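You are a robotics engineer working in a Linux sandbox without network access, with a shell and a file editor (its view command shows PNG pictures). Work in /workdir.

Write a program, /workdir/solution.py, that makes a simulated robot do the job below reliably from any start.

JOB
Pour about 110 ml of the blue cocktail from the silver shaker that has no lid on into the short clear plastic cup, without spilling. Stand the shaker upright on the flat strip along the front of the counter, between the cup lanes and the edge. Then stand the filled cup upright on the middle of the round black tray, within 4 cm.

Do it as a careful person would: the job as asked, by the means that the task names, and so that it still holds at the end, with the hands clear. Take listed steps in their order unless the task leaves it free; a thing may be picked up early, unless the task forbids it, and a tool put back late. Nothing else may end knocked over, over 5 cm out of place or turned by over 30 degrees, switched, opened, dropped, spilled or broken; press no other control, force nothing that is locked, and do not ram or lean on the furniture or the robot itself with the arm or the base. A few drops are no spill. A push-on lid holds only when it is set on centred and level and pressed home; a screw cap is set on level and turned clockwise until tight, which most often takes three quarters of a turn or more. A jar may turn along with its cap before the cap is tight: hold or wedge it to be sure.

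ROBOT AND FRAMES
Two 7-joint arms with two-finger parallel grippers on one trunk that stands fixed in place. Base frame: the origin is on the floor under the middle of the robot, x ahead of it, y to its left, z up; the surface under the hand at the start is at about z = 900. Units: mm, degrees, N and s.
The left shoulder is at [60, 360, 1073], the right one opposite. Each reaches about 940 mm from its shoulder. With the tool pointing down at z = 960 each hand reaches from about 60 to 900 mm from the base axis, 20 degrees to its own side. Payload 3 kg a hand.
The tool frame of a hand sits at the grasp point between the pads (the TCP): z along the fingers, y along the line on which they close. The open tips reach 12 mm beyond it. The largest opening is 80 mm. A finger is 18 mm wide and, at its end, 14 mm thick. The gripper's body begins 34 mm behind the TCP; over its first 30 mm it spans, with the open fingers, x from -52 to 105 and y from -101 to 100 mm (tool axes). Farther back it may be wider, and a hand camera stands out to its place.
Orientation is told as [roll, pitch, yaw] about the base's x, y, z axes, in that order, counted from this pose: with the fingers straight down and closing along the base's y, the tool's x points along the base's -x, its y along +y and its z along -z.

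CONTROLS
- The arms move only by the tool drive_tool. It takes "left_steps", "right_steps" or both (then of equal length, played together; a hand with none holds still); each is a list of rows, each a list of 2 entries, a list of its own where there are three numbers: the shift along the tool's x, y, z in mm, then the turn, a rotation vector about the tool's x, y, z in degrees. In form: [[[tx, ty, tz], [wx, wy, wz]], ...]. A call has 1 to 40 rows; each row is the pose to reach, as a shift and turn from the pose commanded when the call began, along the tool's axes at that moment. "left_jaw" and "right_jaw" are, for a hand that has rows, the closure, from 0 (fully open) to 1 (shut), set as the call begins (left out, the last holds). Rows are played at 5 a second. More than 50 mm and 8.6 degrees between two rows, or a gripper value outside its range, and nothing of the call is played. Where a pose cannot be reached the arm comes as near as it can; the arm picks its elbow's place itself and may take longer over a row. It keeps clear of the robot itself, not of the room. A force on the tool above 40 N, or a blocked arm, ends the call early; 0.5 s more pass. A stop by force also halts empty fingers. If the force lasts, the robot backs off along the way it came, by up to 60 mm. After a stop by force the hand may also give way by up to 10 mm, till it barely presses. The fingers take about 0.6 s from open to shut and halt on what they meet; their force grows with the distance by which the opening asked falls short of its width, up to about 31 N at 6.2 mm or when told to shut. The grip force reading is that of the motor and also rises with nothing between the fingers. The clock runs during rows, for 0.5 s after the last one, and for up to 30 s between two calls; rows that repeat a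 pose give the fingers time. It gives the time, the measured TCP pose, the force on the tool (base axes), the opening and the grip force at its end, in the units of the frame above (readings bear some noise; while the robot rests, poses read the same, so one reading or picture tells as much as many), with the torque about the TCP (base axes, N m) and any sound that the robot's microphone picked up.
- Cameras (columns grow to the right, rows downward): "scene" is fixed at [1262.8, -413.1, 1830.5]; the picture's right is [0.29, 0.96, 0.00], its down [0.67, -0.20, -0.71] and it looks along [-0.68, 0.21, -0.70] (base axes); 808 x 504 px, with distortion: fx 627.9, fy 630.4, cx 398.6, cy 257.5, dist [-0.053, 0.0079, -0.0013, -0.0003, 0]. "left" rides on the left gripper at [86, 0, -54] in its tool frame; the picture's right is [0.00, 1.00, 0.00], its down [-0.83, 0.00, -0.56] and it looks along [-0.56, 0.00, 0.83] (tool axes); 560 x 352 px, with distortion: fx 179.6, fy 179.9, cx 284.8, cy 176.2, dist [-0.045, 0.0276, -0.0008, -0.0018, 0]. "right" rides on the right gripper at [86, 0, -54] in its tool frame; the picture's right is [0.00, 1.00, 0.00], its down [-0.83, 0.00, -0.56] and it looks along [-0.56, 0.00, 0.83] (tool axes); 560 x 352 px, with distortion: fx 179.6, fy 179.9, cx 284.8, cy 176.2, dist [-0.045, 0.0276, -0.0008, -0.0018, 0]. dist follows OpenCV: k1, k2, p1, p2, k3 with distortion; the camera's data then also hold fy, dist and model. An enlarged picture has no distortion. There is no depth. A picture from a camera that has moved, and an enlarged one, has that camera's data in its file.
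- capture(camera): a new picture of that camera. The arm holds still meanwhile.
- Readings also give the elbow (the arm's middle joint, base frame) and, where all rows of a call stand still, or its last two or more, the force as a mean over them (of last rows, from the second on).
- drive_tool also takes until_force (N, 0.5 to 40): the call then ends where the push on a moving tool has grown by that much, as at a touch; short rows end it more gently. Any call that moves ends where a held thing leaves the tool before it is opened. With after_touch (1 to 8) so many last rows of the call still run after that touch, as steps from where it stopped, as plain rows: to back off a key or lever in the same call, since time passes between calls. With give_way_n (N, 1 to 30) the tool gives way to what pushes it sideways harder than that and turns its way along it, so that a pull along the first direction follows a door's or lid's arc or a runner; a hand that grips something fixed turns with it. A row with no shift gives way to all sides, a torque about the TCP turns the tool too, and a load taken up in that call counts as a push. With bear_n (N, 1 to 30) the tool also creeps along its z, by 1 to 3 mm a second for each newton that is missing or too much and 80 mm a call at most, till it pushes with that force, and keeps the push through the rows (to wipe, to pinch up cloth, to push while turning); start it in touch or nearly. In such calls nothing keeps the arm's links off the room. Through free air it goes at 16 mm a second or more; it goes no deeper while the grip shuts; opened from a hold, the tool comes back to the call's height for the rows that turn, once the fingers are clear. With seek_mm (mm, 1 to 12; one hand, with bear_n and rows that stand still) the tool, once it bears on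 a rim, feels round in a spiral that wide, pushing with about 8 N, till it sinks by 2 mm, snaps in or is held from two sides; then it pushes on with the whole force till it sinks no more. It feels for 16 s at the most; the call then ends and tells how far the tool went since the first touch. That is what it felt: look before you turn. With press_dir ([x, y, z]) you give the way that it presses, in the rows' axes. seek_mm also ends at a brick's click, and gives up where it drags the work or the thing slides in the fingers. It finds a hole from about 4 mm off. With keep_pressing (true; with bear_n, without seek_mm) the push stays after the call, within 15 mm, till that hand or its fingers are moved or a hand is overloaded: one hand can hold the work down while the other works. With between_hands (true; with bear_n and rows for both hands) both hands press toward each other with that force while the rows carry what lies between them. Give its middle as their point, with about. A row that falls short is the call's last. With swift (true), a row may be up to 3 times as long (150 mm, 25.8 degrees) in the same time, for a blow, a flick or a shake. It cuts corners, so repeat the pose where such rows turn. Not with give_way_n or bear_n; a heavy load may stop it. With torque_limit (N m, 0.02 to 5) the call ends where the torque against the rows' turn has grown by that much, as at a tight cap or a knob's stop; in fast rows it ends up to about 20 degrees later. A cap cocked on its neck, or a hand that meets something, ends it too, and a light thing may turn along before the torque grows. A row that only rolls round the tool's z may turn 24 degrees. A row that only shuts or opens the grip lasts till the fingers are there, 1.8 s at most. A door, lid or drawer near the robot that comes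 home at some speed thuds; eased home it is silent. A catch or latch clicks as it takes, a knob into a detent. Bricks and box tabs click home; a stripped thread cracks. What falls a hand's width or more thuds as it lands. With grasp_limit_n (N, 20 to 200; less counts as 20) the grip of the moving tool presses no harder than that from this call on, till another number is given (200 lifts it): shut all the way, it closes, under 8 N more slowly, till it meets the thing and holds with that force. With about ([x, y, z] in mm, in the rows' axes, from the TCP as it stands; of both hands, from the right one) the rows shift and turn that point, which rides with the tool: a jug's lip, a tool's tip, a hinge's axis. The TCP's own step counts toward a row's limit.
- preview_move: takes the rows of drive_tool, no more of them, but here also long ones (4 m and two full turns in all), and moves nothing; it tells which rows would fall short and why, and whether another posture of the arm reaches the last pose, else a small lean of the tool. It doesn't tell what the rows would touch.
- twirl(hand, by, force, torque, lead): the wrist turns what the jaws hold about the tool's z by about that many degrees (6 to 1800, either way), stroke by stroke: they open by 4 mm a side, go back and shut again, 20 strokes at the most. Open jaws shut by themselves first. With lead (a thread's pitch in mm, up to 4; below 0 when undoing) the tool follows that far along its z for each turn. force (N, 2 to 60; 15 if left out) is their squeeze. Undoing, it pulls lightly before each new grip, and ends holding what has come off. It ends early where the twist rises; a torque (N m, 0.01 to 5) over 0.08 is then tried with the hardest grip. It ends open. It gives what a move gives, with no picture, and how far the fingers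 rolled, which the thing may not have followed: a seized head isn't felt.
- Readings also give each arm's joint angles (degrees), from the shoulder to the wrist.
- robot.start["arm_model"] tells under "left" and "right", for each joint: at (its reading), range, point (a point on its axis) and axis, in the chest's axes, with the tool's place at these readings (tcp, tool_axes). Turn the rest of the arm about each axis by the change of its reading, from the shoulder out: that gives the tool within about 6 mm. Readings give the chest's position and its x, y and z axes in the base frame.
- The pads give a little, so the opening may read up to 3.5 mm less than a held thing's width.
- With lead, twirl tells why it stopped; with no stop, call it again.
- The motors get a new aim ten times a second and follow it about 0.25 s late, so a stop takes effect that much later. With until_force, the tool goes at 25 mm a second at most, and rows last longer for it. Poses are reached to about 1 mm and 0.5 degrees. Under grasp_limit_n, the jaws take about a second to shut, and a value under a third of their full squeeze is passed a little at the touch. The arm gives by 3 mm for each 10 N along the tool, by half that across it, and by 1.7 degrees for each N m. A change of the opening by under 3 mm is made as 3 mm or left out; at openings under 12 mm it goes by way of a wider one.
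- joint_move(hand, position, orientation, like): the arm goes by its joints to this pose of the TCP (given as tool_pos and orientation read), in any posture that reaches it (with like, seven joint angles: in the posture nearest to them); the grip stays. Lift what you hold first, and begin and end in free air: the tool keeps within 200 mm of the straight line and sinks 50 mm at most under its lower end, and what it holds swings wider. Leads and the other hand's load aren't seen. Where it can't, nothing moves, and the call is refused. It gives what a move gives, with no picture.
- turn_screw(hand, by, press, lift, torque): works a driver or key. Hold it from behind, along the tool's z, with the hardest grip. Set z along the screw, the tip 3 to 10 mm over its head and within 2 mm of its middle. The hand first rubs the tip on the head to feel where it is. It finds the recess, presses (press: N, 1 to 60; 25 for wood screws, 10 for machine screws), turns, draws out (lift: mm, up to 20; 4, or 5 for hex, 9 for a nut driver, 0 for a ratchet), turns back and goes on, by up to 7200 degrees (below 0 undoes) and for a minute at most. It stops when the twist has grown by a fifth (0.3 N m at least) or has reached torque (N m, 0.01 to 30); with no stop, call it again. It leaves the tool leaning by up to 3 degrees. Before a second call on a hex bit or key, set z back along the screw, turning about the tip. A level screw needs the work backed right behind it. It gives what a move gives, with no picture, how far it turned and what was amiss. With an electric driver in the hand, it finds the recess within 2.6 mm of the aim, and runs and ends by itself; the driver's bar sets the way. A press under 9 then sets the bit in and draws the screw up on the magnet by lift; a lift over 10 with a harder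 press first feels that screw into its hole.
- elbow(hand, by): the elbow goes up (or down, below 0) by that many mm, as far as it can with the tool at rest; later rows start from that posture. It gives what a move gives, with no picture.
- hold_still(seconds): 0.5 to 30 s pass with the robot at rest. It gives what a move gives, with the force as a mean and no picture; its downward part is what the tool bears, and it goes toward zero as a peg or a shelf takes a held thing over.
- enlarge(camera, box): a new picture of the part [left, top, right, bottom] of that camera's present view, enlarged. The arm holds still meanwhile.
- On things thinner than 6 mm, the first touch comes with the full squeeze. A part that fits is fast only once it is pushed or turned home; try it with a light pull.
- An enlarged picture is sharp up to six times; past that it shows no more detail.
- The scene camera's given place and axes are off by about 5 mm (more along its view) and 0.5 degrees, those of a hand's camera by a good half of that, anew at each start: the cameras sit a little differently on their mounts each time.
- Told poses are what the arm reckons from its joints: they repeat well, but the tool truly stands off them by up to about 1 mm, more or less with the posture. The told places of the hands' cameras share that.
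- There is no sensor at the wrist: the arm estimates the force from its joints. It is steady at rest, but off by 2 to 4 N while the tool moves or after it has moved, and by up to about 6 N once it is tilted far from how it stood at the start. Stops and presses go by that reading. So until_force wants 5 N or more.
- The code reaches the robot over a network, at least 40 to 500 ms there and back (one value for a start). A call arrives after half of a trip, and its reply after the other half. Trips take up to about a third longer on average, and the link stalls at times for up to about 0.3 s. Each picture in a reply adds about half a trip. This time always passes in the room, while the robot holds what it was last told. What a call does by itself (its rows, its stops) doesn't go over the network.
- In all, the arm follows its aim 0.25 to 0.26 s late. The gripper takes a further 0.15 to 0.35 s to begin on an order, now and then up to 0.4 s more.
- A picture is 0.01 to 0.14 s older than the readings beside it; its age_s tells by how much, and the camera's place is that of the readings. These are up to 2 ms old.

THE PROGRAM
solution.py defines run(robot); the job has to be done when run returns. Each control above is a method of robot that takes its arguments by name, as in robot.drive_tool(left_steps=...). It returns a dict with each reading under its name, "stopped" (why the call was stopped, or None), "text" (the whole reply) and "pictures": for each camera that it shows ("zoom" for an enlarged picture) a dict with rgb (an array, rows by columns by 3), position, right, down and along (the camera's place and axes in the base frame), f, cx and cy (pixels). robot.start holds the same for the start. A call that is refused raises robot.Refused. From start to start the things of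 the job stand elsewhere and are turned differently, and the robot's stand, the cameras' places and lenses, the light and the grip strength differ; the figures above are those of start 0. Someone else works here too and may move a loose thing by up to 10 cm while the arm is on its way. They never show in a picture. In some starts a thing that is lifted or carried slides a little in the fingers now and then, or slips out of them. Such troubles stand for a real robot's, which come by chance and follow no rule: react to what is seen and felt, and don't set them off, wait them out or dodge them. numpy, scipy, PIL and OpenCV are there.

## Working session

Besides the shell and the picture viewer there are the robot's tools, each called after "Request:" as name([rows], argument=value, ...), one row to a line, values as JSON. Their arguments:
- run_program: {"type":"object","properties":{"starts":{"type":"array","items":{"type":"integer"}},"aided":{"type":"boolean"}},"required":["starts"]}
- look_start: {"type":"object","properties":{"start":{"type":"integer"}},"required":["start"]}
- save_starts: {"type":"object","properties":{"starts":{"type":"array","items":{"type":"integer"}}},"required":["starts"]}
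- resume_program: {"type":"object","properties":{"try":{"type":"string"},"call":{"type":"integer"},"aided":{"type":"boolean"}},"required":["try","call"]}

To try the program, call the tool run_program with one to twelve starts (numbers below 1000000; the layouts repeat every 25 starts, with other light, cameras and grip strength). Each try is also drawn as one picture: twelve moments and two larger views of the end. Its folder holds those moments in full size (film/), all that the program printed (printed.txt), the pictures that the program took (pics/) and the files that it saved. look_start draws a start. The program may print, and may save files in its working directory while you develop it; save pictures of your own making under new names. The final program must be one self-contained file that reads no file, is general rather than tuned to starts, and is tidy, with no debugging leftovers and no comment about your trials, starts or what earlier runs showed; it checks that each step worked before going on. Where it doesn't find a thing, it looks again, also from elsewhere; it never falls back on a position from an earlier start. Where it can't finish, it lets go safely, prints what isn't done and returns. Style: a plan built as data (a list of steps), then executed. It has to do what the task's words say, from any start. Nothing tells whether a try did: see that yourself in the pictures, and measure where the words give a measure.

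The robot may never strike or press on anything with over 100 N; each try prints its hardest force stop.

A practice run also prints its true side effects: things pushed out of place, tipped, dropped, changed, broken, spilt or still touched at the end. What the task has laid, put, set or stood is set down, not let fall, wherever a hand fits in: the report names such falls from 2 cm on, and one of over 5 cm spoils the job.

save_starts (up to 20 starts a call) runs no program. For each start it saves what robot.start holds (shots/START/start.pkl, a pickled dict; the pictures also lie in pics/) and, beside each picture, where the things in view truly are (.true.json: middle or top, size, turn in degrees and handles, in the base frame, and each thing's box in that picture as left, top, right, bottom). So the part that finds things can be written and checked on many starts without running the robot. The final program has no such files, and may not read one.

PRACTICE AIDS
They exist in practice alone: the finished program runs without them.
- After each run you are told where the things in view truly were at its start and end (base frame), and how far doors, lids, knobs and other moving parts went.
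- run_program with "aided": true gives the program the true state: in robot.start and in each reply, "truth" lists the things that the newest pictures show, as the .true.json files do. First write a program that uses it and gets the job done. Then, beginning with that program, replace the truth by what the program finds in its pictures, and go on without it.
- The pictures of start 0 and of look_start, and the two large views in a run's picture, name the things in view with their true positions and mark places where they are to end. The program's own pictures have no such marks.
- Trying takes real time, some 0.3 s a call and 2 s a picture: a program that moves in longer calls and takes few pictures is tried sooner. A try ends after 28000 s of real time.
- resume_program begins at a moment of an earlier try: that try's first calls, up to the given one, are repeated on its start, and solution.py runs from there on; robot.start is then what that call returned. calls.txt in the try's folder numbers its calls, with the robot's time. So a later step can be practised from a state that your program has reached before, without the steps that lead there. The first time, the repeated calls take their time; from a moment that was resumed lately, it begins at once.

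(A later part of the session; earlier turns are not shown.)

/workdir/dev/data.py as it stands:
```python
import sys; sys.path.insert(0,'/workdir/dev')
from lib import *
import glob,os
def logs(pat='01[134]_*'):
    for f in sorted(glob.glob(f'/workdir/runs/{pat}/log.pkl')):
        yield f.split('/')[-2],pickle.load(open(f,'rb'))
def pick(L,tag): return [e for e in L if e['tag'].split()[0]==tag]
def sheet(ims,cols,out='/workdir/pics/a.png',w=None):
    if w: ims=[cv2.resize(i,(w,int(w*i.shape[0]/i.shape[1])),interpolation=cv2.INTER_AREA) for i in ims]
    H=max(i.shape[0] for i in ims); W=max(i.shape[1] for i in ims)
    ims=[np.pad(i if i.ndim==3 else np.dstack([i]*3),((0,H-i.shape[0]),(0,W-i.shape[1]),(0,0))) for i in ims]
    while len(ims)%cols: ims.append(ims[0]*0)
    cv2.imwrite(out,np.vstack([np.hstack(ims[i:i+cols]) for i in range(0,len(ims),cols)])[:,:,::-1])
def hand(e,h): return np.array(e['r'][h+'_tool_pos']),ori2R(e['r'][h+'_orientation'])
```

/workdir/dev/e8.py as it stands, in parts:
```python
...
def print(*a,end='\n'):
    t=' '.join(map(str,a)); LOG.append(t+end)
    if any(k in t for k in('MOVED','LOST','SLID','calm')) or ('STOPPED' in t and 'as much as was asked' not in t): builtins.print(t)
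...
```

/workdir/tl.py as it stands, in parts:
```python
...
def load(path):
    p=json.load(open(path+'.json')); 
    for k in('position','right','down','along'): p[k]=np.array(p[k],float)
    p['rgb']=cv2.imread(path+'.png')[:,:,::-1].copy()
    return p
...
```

```bash
cd /workdir/dev && cat > /tmp/v.py <<'E'
from data import *
import sys
for n,L in logs('013_start1'):
    ims=[]
    for e in L:
        t=e['tag']
        if t.startswith('pour ') : continue
        im=e['pic']['rgb'].copy(); cv2.putText(im,t,(5,20),0,.7,(255,255,0),2); ims.append(im)
    sheet(ims,5,w=400)
    print({k:(v if k!='rgb' else v.shape) for k,v in L[0]['pic'].items()})
    print({k:(v if k!='rgb' else v.shape) for k,v in L[1]['pic'].items()})
    print(L[0]['T'].keys()); print(L[-1]['T']); print(L[-1]['r'])
E
cp /tmp/v.py v.py && python3 v.py
```

```text
{'position': array([ 560.5, -169.8, 1101. ]), 'right': array([-0.26,  0.96, -0.  ]), 'down': array([0.56, 0.16, 0.81]), 'along': array([ 0.78,  0.21, -0.58]), 'f': 179.6, 'cx': 284.8, 'cy': 176.2, 'fy': 179.9, 'dist': array([-0.04,  0.03, -0.  , -0.  ,  0.  ]), 'model': 'radial', 'age_s': 0.137, 'rgb': (352, 560, 3)}
{'position': array([ 560.4, -169.8, 1101. ]), 'right': array([-0.26,  0.96, -0.  ]), 'down': array([0.56, 0.16, 0.81]), 'along': array([ 0.78,  0.21, -0.58]), 'f': 351.0, 'cx': 288.2, 'cy': 230.6, 'age_s': 0.117, 'rgb': (350, 560, 3)}
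dict_keys(['cocktail shaker', 'plastic cup', 'counter front strip', 'round tray', 'fourth cup carrier', 'fifth cup carrier', 'sixth cup carrier'])
{'cocktail shaker': {'name': 'cocktail shaker', 'centre': [307.0, 59.0, 983.0], 'size': [84.0, 82.0, 165.0], 'yaw': 12.0, 'tilt': 0, 'foot_top_z': [900.0, 1065.0]}, 'plastic cup': {'name': 'plastic cup', 'centre': [374.0, -241.0, 942.0], 'size': [82.0, 80.0, 75.0], 'yaw': 37.0, 'tilt': 0, 'foot_top_z': [904.0, 979.0]}, 'counter front strip': {'name': 'counter front strip', 'top': [310.0, 350.0, 900.0], 'size': [1900.0, 240.0], 'yaw': -90.0}, 'round tray': {'name': 'round tray', 'centre': [374.0, -241.0, 912.0], 'size': [350.0, 350.0, 24.0], 'yaw': 11.0, 'tilt': 0, 'foot_top_z': [900.0, 924.0]}, 'fourth cup carrier': {'name': 'fourth cup carrier', 'centre': [820.0, 210.0, 886.0], 'moves': 'slides', 'axis': [-1.0, -0.05, 0.0], 'now': 0.0, 'shut_open': [0.0, 319.0]}, 'fifth cup carrier': {'name': 'fifth cup carrier', 'centre': [834.0, -23.0, 886.0], 'moves': 'slides', 'axis': [-1.0, -0.1, 0.0], 'now': 0.0, 'shut_open': [0.0, 335.0]}, 'sixth cup carrier': {'name': 'sixth cup carrier', 'centre': [875.0, -255.0, 886.0], 'moves': 'slides', 'axis': [-0.99, -0.11, 0.0], 'now': 0.0, 'shut_open': [0.0, 377.0]}, 'third cup carrier': {'name': 'third cup carrier', 'centre': [819.0, 441.0, 886.0], 'moves': 'slides', 'axis': [-1.0, -0.02, 0.0], 'now': 0.0, 'shut_open': [0.0, 318.0]}, 'shaker lid': {'name': 'shaker lid', 'centre': [1248.0, 50.0, 922.0], 'size': [90.0, 90.0, 45.0], 'yaw': -90.0, 'tilt': 0, 'foot_top_z': [900.0, 945.0]}}
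{'stopped': None, 'time_s': 112.0, 'left_tool_pos': [337.4, 108.9, 1149.0], 'left_orientation': [-0.1, 65.0, 61.3], 'left_contact_force': [-2.8, -1.4, 0.7], 'left_wrist_torque': [-0.01, -0.14, 0.16], 'left_width': 80.1, 'left_grip_force': 0.0, 'left_joint angles': [5.6, -28.4, 6.4, 146.5, 62.6, 93.3, 56.5], 'left_elbow': [-19.1, 359.1, 1390.1], 'right_tool_pos': [452.4, -285.0, 1150.9], 'right_orientation': [0.0, -21.7, 150.9], 'right_contact_force': [-1.9, 0.0, -1.4], 'right_wrist_torque': [-0.08, -0.07, 0.15], 'right_width': 80.1, 'right_grip_force': 0.1, 'right_joint angles': [-7.9, -17.5, 11.0, 123.3, 14.4, 92.7, -150.5], 'right_elbow': [44.0, -341.9, 1399.0], "right joints allow a turn about the tool's z of": [330.0, -60.0], 'chest position': [0.1, 0.0, 1073.0], 'chest axes': [[1.0, 0.0, -0.0002], [0.0, 1.0, 0.0], [0.0002, 0.0, 1.0]]}
```

View /workdir/pics/a.png

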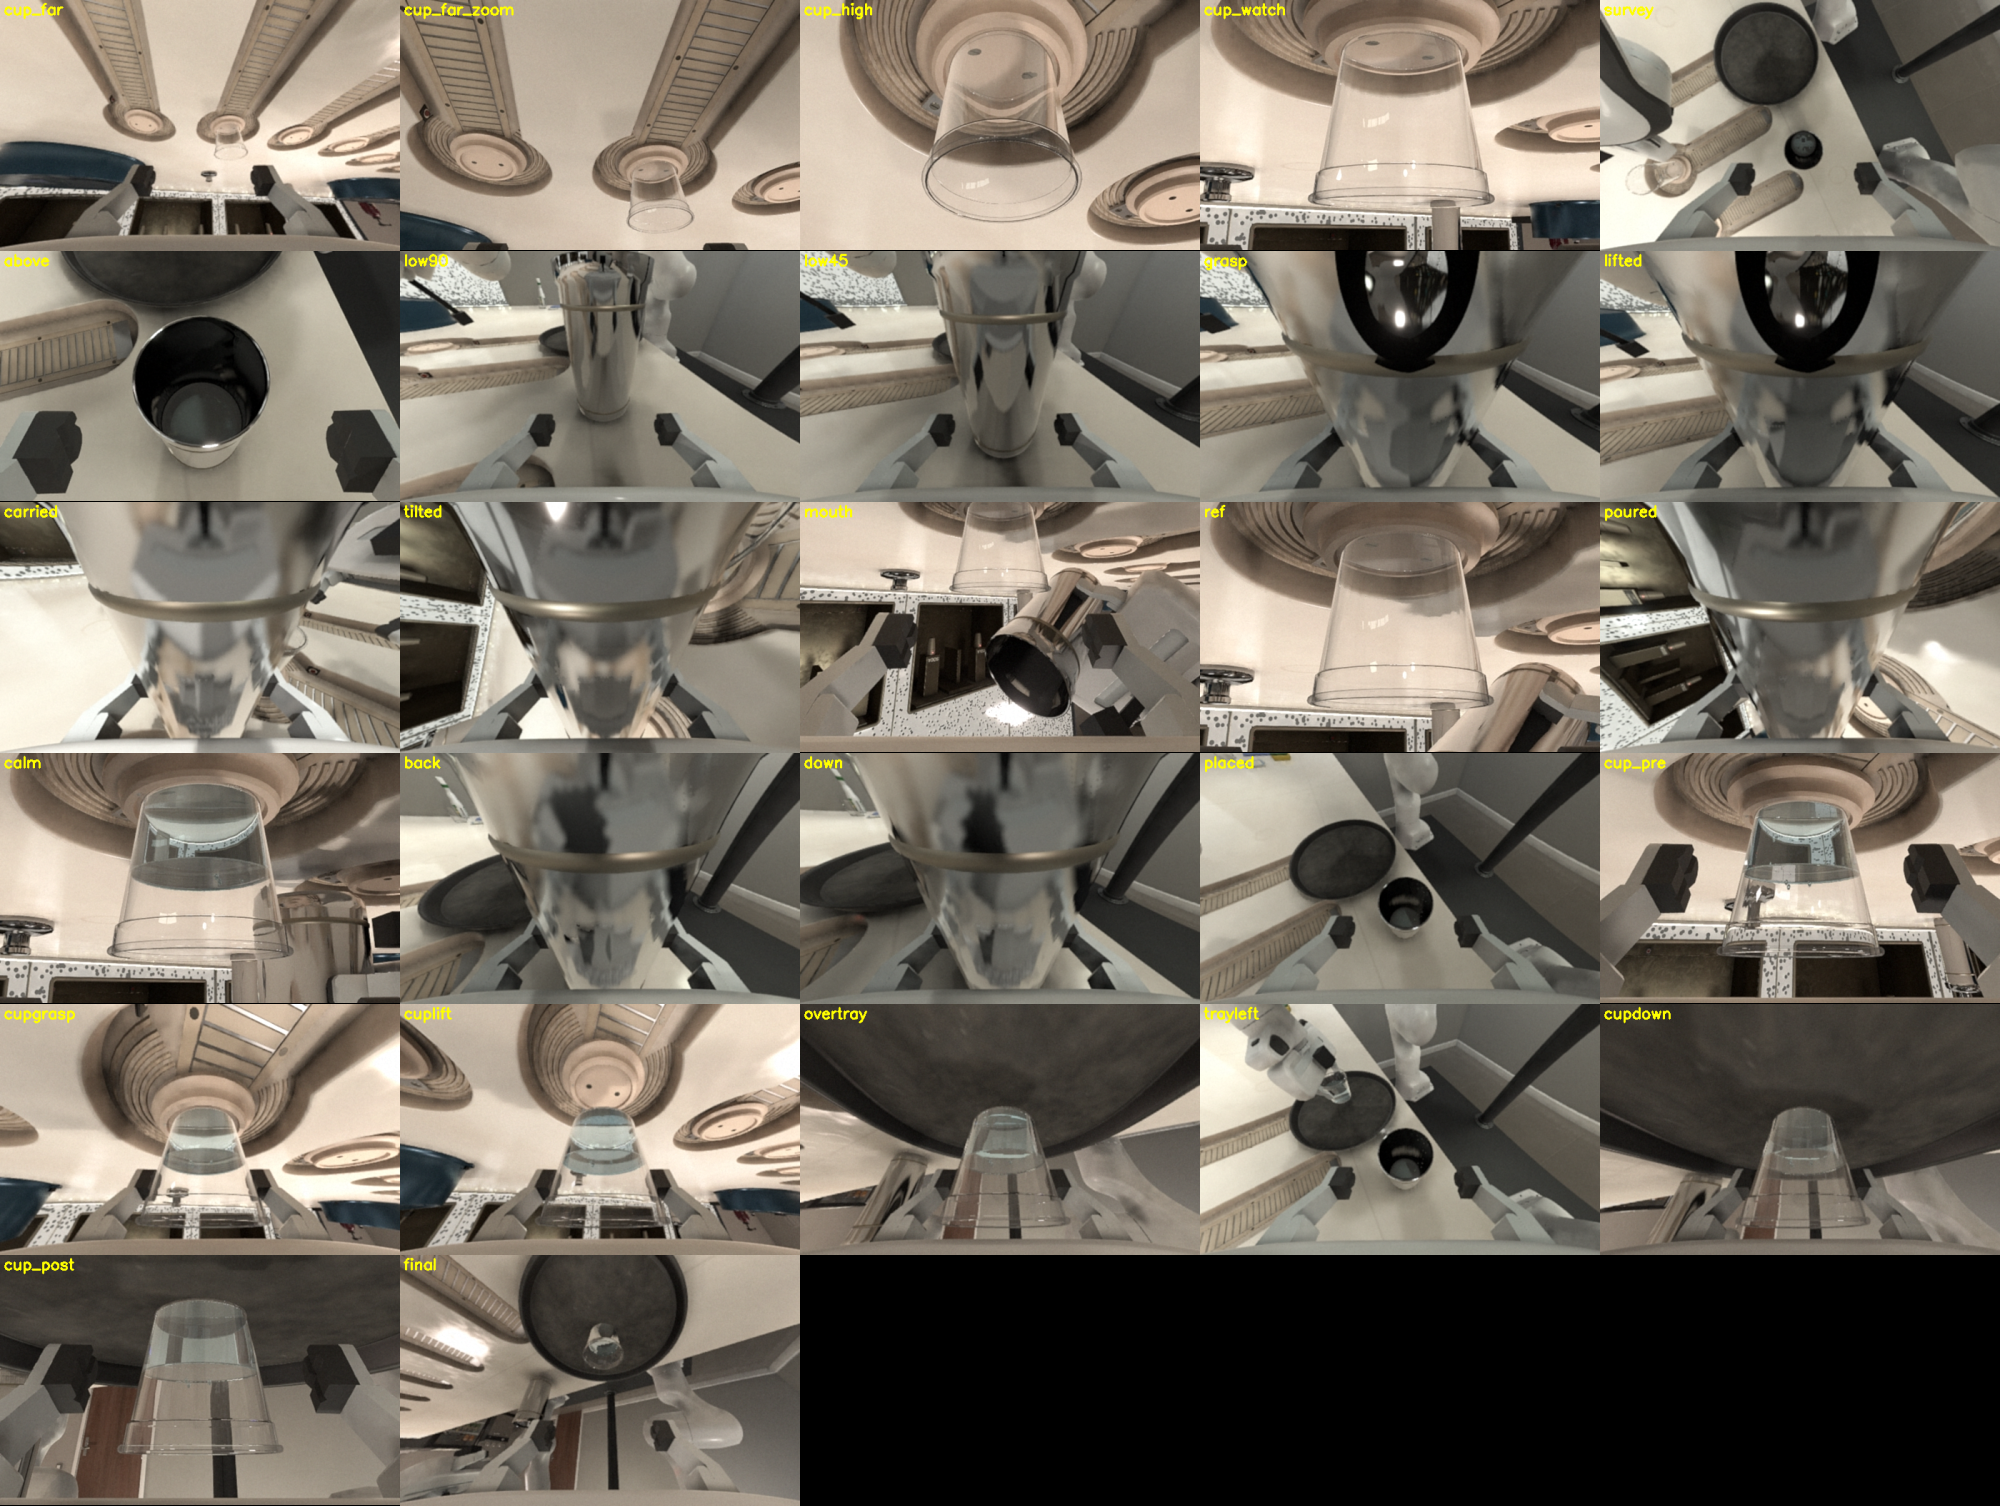

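View /workdir/start0/pics/000_scene.png

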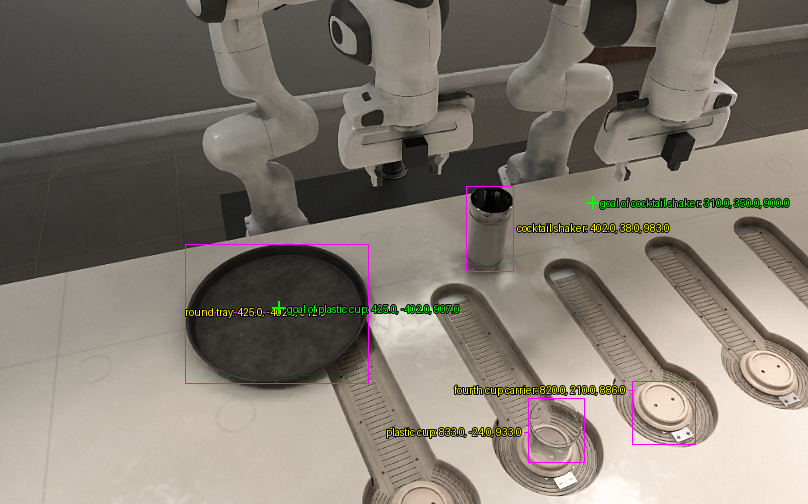

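```bash
cd /workdir/dev && cat > v.py <<'E'
from data import *
for n,L in logs():
    s=n+' '
    last=None
    for e in L:
        t=e['tag']
        if t in('grasp','lifted','carried','tilted','poured','back','down'):
            p,R=hand(e,'left'); T=e['T']['cocktail shaker']; o=R.T@(np.array(T['centre'])-p)
            ht=np.degrees(np.arccos(R[2,0]))
            if last is None or np.linalg.norm(o-last)>2: s+=' | %s %s t%d/%.0f w%.1f'%(t,o.round().astype(int),T['tilt'],ht,e['r']['left_width'])
            last=o
    print(s)
E
python3 v.py; cat ../runs/014_start21/calls.txt | head -60
```

```text
011_start15  | grasp [21  0  5] t0/0 w77.0
011_start18  | grasp [21  0  5] t0/0 w76.8 | back [7 0 9] t8/0 w76.8
011_start5  | grasp [21  0  4] t0/0 w76.6
013_start1  | grasp [21  0  5] t0/0 w77.0 | carried [20  1  7] t1/0 w76.1
013_start10  | grasp [21  1  6] t0/0 w76.2 | carried [15  1  6] t2/0 w76.2 | back [12  0  6] t3/0 w76.5
013_start11  | grasp [20  0  5] t0/0 w77.0 | lifted [19  1  7] t0/0 w76.2 | carried [13  1  9] t1/0 w76.2 | back [2 1 8] t11/0 w77.0
013_start12  | grasp [20  0  5] t0/0 w76.7
013_start2  | grasp [21  0  6] t0/0 w76.0
013_start3  | grasp [21  0  5] t0/0 w77.5
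013_start4  | grasp [21  0  5] t0/0 w77.6
013_start6  | grasp [21  1  4] t0/0 w77.5 | back [10  0  5] t2/0 w78.0
013_start7  | grasp [20  0  4] t0/0 w77.4
013_start9  | grasp [21  0  5] t0/0 w77.6
014_start13  | grasp [21  0  3] t0/0 w77.5 | lifted [0 0 3] t1/0 w78.9 | carried [-6 -1  5] t0/0 w79.2 | back [-5  0  5] t1/0 w79.0
014_start14  | grasp [21  0  4] t0/nan w77.5
014_start17  | grasp [21  0  5] t0/nan w77.6
014_start19  | grasp [21  1  5] t0/nan w77.4
014_start20  | grasp [21  0  5] t0/0 w76.0
014_start21  | grasp [21  0  5] t0/0 w75.9 | carried [-18   0   5] t0/1 w78.1 | tilted [-1  1 10] t52/61 w77.4 | poured [ 0  1 12] t84/95 w77.2
014_start22  | grasp [21  0  4] t0/0 w77.5
014_start23  | grasp [21  0  4] t0/0 w77.7
014_start24  | grasp [21  0  5] t0/0 w76.0 | poured [20  0  7] t83/83 w76.0
014_start41  | grasp [21  1  5] t0/0 w76.7 | back [15  0  6] t1/0 w76.3
1 2.5 s drive_tool
2 5.3 s drive_tool
3 5.4 s capture
4 5.6 s enlarge
5 8.3 s drive_tool
6 8.4 s enlarge
7 9.8 s drive_tool
8 9.9 s enlarge
9 13.3 s drive_tool
10 13.4 s capture
11 15.2 s drive_tool
12 15.3 s enlarge
13 17.0 s drive_tool
14 19.2 s drive_tool
15 19.3 s capture
16 21.0 s drive_tool
17 21.1 s capture
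18 23.9 s drive_tool
19 26.1 s drive_tool
20 26.2 s capture
21 28.7 s drive_tool
22 28.8 s capture
23 34.4 s drive_tool
24 34.5 s capture
25 39.2 s drive_tool
26 39.3 s capture
27 39.4 s enlarge
28 39.6 s enlarge
29 41.4 s drive_tool
30 41.5 s enlarge
31 43.4 s drive_tool
32 43.6 s enlarge
33 45.5 s drive_tool
34 45.6 s enlarge
35 47.4 s drive_tool
36 47.5 s enlarge
37 49.4 s drive_tool
38 49.5 s enlarge
39 51.3 s drive_tool
40 51.4 s enlarge
41 53.3 s drive_tool
42 53.4 s enlarge
43 55.3 s drive_tool
44 55.3 s enlarge
45 57.2 s drive_tool
46 57.3 s enlarge
47 59.2 s drive_tool
48 59.3 s enlarge
49 61.1 s drive_tool
50 61.2 s enlarge
51 63.1 s drive_tool
52 63.2 s enlarge
53 65.0 s drive_tool
54 65.1 s enlarge
55 67.0 s drive_tool
56 67.1 s enlarge
57 69.0 s drive_tool
58 69.0 s enlarge
59 70.9 s drive_tool
60 71.0 s enlarge/workdir/dev/v.py:9: RuntimeWarning: invalid value encountered in arccos
  ht=np.degrees(np.arccos(R[2,0]))
```

```bash
cd /workdir/dev && cat > v.py <<'E'
from data import *
import sys
tag=sys.argv[1]; w=int(sys.argv[2]); cols=int(sys.argv[3])
ims=[]
for n,L in logs(sys.argv[4] if len(sys.argv)>4 else '01[134]_*'):
    for e in pick(L,tag)[-1:]:
        im=e['pic']['rgb'].copy(); cv2.putText(im,n,(5,20),0,.7,(255,255,0),2); ims.append(im)
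sheet(ims,cols,w=w)
E
cp v.py show.py; python3 show.py survey 400 5; cp ../pics/a.png ../pics/b.png;  python3 show.py cup_far_zoom 400 5
```

```text
(no output)
```

View /workdir/pics/b.png

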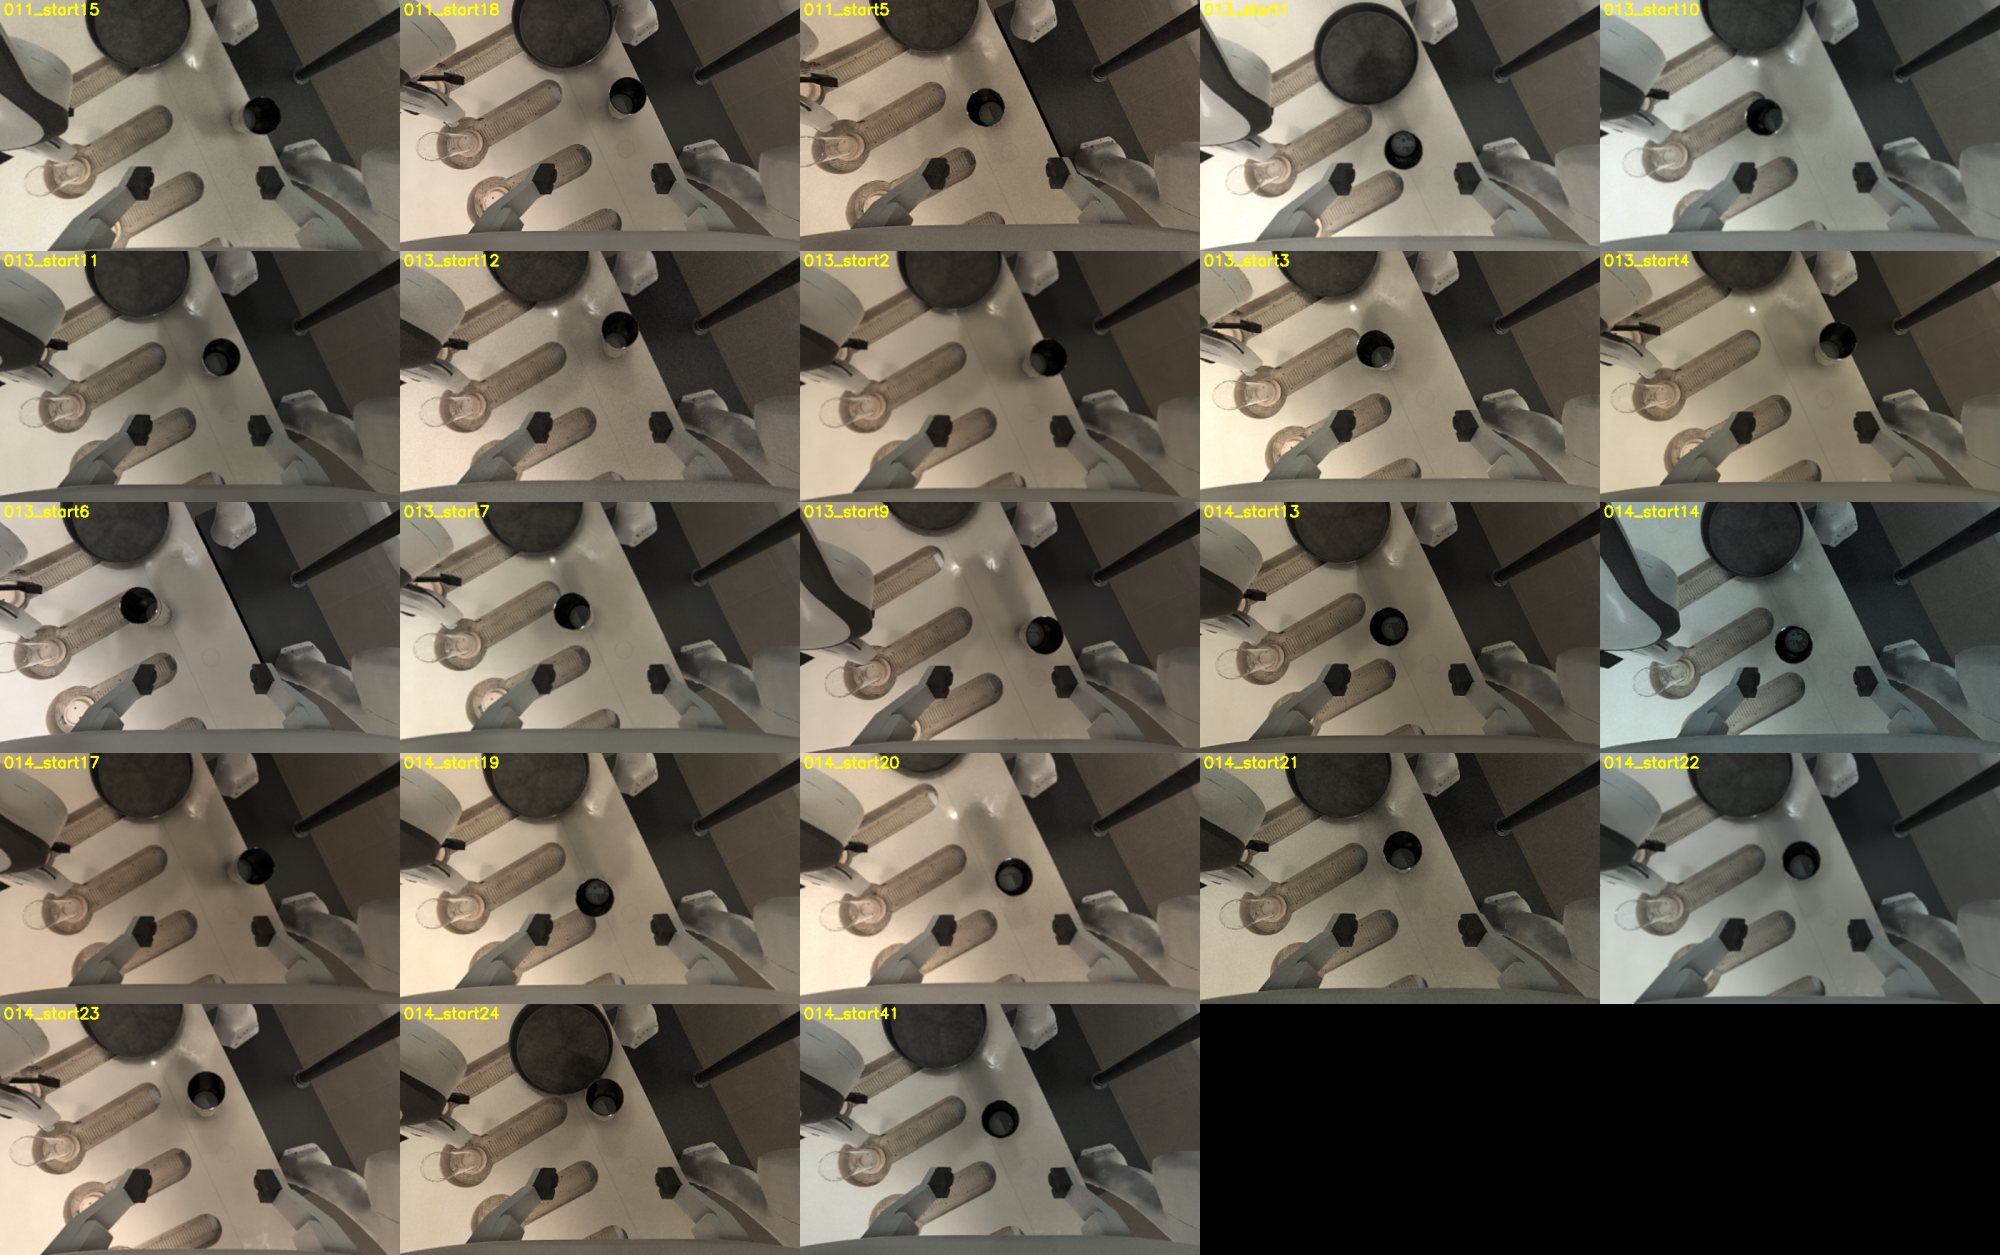

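View /workdir/pics/a.png

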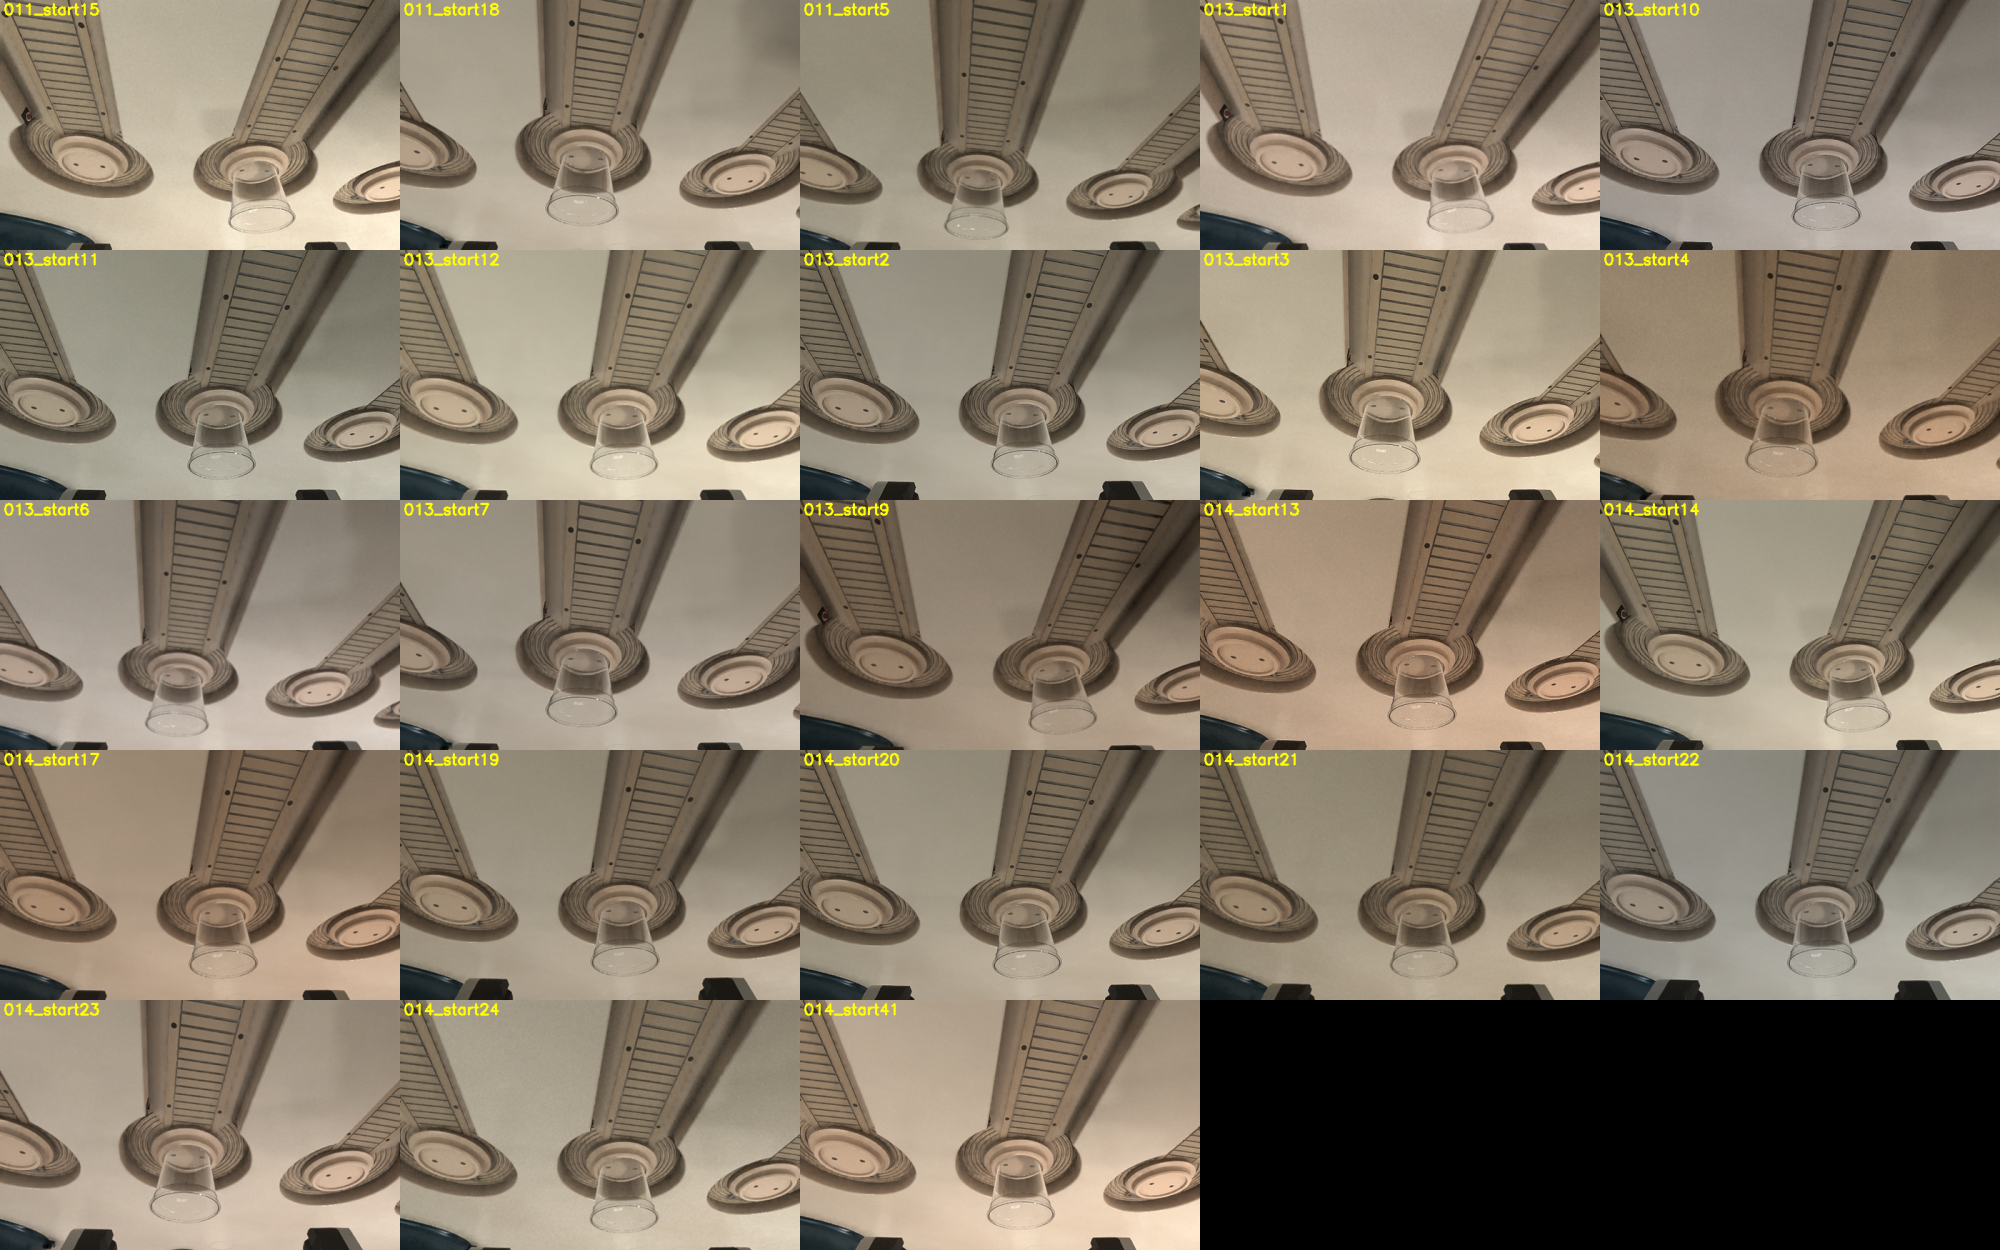

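```bash
cd /workdir/dev && cat > v.py <<'E'
from data import *
for n,L in logs():
    s=n.ljust(12)
    for tag,h in(('survey','left'),('cup_far','right')):
        e=pick(L,tag)[0]; p,R=hand(e,h); c=e['pic']
        s+=' %s %s %s f%.0f c%.0f,%.0f |'%((R.T@(c['position']-p)).round(1),(R.T@c['along']).round(3),(R.T@c['right']).round(2),c['f'],c['cx'],c['cy'])
    print(s)
print(repr(c['along'].tolist()),c['position'].tolist(),c['dist'].tolist())
E
python3 v.py; python3 - <<'E'
import pickle,glob
for i in range(0,40,3):
    s=pickle.load(open(f'/workdir/shots/{i}/start.pkl','rb')); print(i,s['left_tool_pos'],s['left_orientation'],s['right_tool_pos'],s['right_orientation'],s['chest position'])
print(s.keys())
E
```

```text
011_start15  [ 86.4   0.4 -54. ] [-0.56 -0.    0.83] [-0.  1.  0.] f180 c285,176 | [ 85.6   0.  -54.7] [-0.56 -0.    0.83] [0. 1. 0.] f180 c285,176 |
011_start18  [ 86.3   0.1 -54.5] [-0.56  0.    0.83] [-0.  1. -0.] f180 c285,176 | [ 85.7   0.2 -54.9] [-0.56  0.    0.83] [ 0.  1. -0.] f180 c285,176 |
011_start5   [ 86.6   0.1 -54.5] [-0.56 -0.    0.83] [-0.  1.  0.] f180 c285,176 | [ 86.4  -0.4 -54.7] [-0.56  0.    0.83] [0. 1. 0.] f180 c285,176 |
013_start1   [ 86.2   0.  -54.7] [-0.56  0.    0.83] [ 0.  1. -0.] f180 c285,176 | [ 85.5  -0.  -54.7] [-0.56  0.    0.83] [ 0.  1. -0.] f180 c285,176 |
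013_start10  [ 86.5   0.2 -54. ] [-0.56 -0.    0.83] [-0.  1. -0.] f180 c285,176 | [ 86.4  -0.7 -54.8] [-0.56  0.    0.83] [ 0.  1. -0.] f180 c285,176 |
013_start11  [ 86.4   0.2 -54.6] [-0.56 -0.    0.83] [-0.  1.  0.] f180 c285,176 | [ 86.6  -0.7 -54.7] [-0.56  0.    0.83] [-0.  1. -0.] f180 c285,176 |
013_start12  [ 86.4   0.1 -54.1] [-0.56 -0.    0.83] [-0.  1.  0.] f180 c285,176 | [ 86.1   0.1 -54.3] [-0.56 -0.    0.83] [0. 1. 0.] f180 c285,176 |
013_start2   [ 86.2  -0.3 -54.4] [-0.56  0.    0.83] [-0.  1. -0.] f180 c285,176 | [ 86.   -0.2 -54.2] [-0.56 -0.    0.83] [-0.  1.  0.] f180 c285,176 |
013_start3   [ 86.4   0.  -54.2] [-0.56 -0.    0.83] [-0.  1.  0.] f180 c285,176 | [ 86.4  -0.1 -55.1] [-0.56 -0.    0.83] [-0.  1. -0.] f180 c285,176 |
013_start4   [ 86.4   0.3 -54.7] [-0.56  0.    0.83] [-0.  1. -0.] f180 c285,176 | [ 85.4  -0.1 -54.2] [-0.56  0.    0.83] [-0.  1. -0.] f180 c285,176 |
013_start6   [ 86.8  -0.4 -54.3] [-0.56  0.    0.83] [-0.  1. -0.] f180 c285,176 | [ 86.6   0.3 -54.8] [-0.56 -0.    0.83] [-0.  1.  0.] f180 c285,176 |
013_start7   [ 86.3   0.2 -54.6] [-0.56 -0.    0.83] [-0.  1. -0.] f180 c285,176 | [ 86.   -0.9 -54.6] [-0.56 -0.    0.83] [-0.  1.  0.] f180 c285,176 |
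013_start9   [ 86.4   0.3 -55.1] [-0.56 -0.    0.83] [-0.  1.  0.] f180 c285,176 | [ 85.4  -0.  -54. ] [-0.56  0.    0.83] [ 0.  1. -0.] f180 c285,176 |
014_start13  [ 86.3   0.3 -54.4] [-0.56 -0.    0.83] [0. 1. 0.] f180 c285,176 | [ 85.8   0.3 -54.5] [-0.56  0.    0.83] [0. 1. 0.] f180 c285,176 |
014_start14  [ 86.5   0.9 -54.8] [-0.56 -0.    0.83] [-0.  1. -0.] f180 c285,176 | [ 85.8   0.1 -54.9] [-0.56 -0.    0.83] [-0.  1.  0.] f180 c285,176 |
014_start17  [ 86.2   0.4 -54.6] [-0.56  0.    0.83] [-0.  1. -0.] f180 c285,176 | [ 85.8   0.8 -54.7] [-0.56 -0.    0.83] [0. 1. 0.] f180 c285,176 |
014_start19  [ 86.6   0.5 -54.9] [-0.56 -0.    0.83] [-0.  1. -0.] f180 c285,176 | [ 85.8  -0.4 -54.3] [-0.56  0.    0.83] [ 0.  1. -0.] f180 c285,176 |
014_start20  [ 86.2  -0.6 -54.2] [-0.56  0.    0.83] [-0.  1. -0.] f180 c285,176 | [ 86.1  -0.6 -54.5] [-0.56  0.    0.83] [-0.  1. -0.] f180 c285,176 |
014_start21  [ 86.8   0.2 -54.1] [-0.56 -0.    0.83] [0. 1. 0.] f180 c285,176 | [ 85.9   0.3 -54.6] [-0.56 -0.    0.83] [0. 1. 0.] f180 c285,176 |
014_start22  [ 86.3   0.8 -55.3] [-0.56 -0.    0.83] [-0.  1.  0.] f180 c285,176 | [ 85.6  -0.  -53.7] [-0.56 -0.    0.83] [-0.  1.  0.] f180 c285,176 |
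014_start23  [ 86.5   0.5 -54.4] [-0.56 -0.    0.83] [-0.  1.  0.] f180 c285,176 | [ 86.2   0.9 -55.1] [-0.56 -0.    0.83] [0. 1. 0.] f180 c285,176 |
014_start24  [ 86.5  -0.3 -54.6] [-0.56 -0.    0.83] [0. 1. 0.] f180 c285,176 | [ 86.4   0.4 -54.6] [-0.56  0.    0.83] [ 0.  1. -0.] f180 c285,176 |
014_start41  [ 86.5   0.5 -54.8] [-0.56  0.    0.83] [-0.  1. -0.] f180 c285,176 | [ 86.    0.7 -54.5] [-0.56  0.    0.83] [-0.  1. -0.] f180 c285,176 |
[0.7834, 0.2101, -0.5849] [559.4, -169.3, 1100.9] [-0.045, 0.0276, -0.0008, -0.0018, 0.0]
0 [623.2, 186.4, 1264.7] [0.0, -0.1, -0.1] [510.9, -171.7, 1253.0] [0.0, 0.0, 0.0] [-0.0, 0.1, 1073.1]
3 [507.7, 86.0, 1251.2] [0.0, 0.0, 0.0] [429.7, -292.5, 1215.0] [0.0, 0.0, 0.0] [0.0, 0.1, 1072.9]
6 [463.5, 144.1, 1304.2] [0.0, 0.0, 0.0] [461.4, -362.2, 1234.4] [0.3, 0.1, -0.2] [-0.1, 0.0, 1072.8]
9 [637.6, 213.6, 1216.8] [0.0, 0.0, 0.0] [580.6, -303.7, 1200.7] [0.0, 0.0, 0.0] [0.0, -0.1, 1073.1]
12 [614.2, 229.8, 1264.4] [0.0, -0.1, -0.1] [538.3, -365.5, 1309.5] [0.0, 0.0, 0.0] [0.0, -0.1, 1072.7]
15 [620.9, 200.1, 1216.3] [0.0, 0.0, 0.0] [557.3, -204.2, 1279.4] [0.0, 0.0, -0.1] [-0.1, 0.1, 1073.0]
18 [608.6, 134.4, 1222.1] [0.0, 0.0, 0.0] [455.0, -249.0, 1258.9] [0.0, 0.0, 0.0] [0.1, -0.0, 1073.1]
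21 [585.0, 144.0, 1298.4] [0.0, -0.1, 0.1] [494.3, -264.0, 1249.4] [0.0, 0.1, -0.2] [-0.1, 0.2, 1072.8]
24 [460.9, 149.6, 1278.4] [-0.2, 0.0, -0.2] [455.8, -247.3, 1229.2] [0.1, 0.0, -0.2] [-0.2, 0.1, 1072.9]
27 [520.2, 207.6, 1301.5] [0.0, 0.0, 0.0] [566.2, -250.7, 1211.8] [0.0, -0.1, 0.1] [-0.1, 0.0, 1072.8]
30 [554.9, 196.7, 1280.2] [0.0, -0.1, 0.0] [568.9, -390.4, 1297.0] [0.0, 0.0, 0.0] [0.1, -0.0, 1073.1]
33 [547.1, 148.3, 1307.5] [0.0, 0.0, 0.0] [468.8, -242.8, 1271.4] [0.0, 0.0, -0.1] [0.1, 0.1, 1073.1]
36 [465.9, 134.4, 1293.2] [0.0, 0.0, -0.1] [510.5, -250.4, 1289.1] [0.0, 0.0, -0.1] [-0.1, -0.1, 1073.0]
39 [521.6, 263.0, 1271.0] [0.0, 0.0, 0.0] [550.5, -275.1, 1246.5] [0.0, 0.1, 0.0] [-0.1, 0.1, 1073.1]
dict_keys(['stopped', 'text', 'time_s', 'left_tool_pos', 'left_orientation', 'left_contact_force', 'left_wrist_torque', 'left_width', 'left_grip_force', 'left_joint angles', 'left_elbow', 'right_tool_pos', 'right_orientation', 'right_contact_force', 'right_wrist_torque', 'right_width', 'right_grip_force', 'right_joint angles', 'right_elbow', 'chest position', 'chest axes', 'pictures', 'arm_model'])
```

```bash
cd /workdir/dev && cat > v.py <<'E'
from data import *
ims=[]
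for n,L in logs('013_start[24]'):
    for t in('cup_high','ref','calm','cup_pre'):
        im=pick(L,t)[0]['pic']['rgb'][::-1,::-1]; im=cv2.resize(im[:,100:460],None,fx=1.38,fy=1.38,interpolation=cv2.INTER_CUBIC); ims.append(im)
for n,L in logs('014_start17'):
    for t in('cup_high','ref','calm','cup_pre'):
        im=pick(L,t)[0]['pic']['rgb'][::-1,::-1]; im=cv2.resize(im[:,100:460],None,fx=1.38,fy=1.38,interpolation=cv2.INTER_CUBIC); ims.append(im)
sheet(ims,4)
E
python3 v.py
```

```text
(no output)
```

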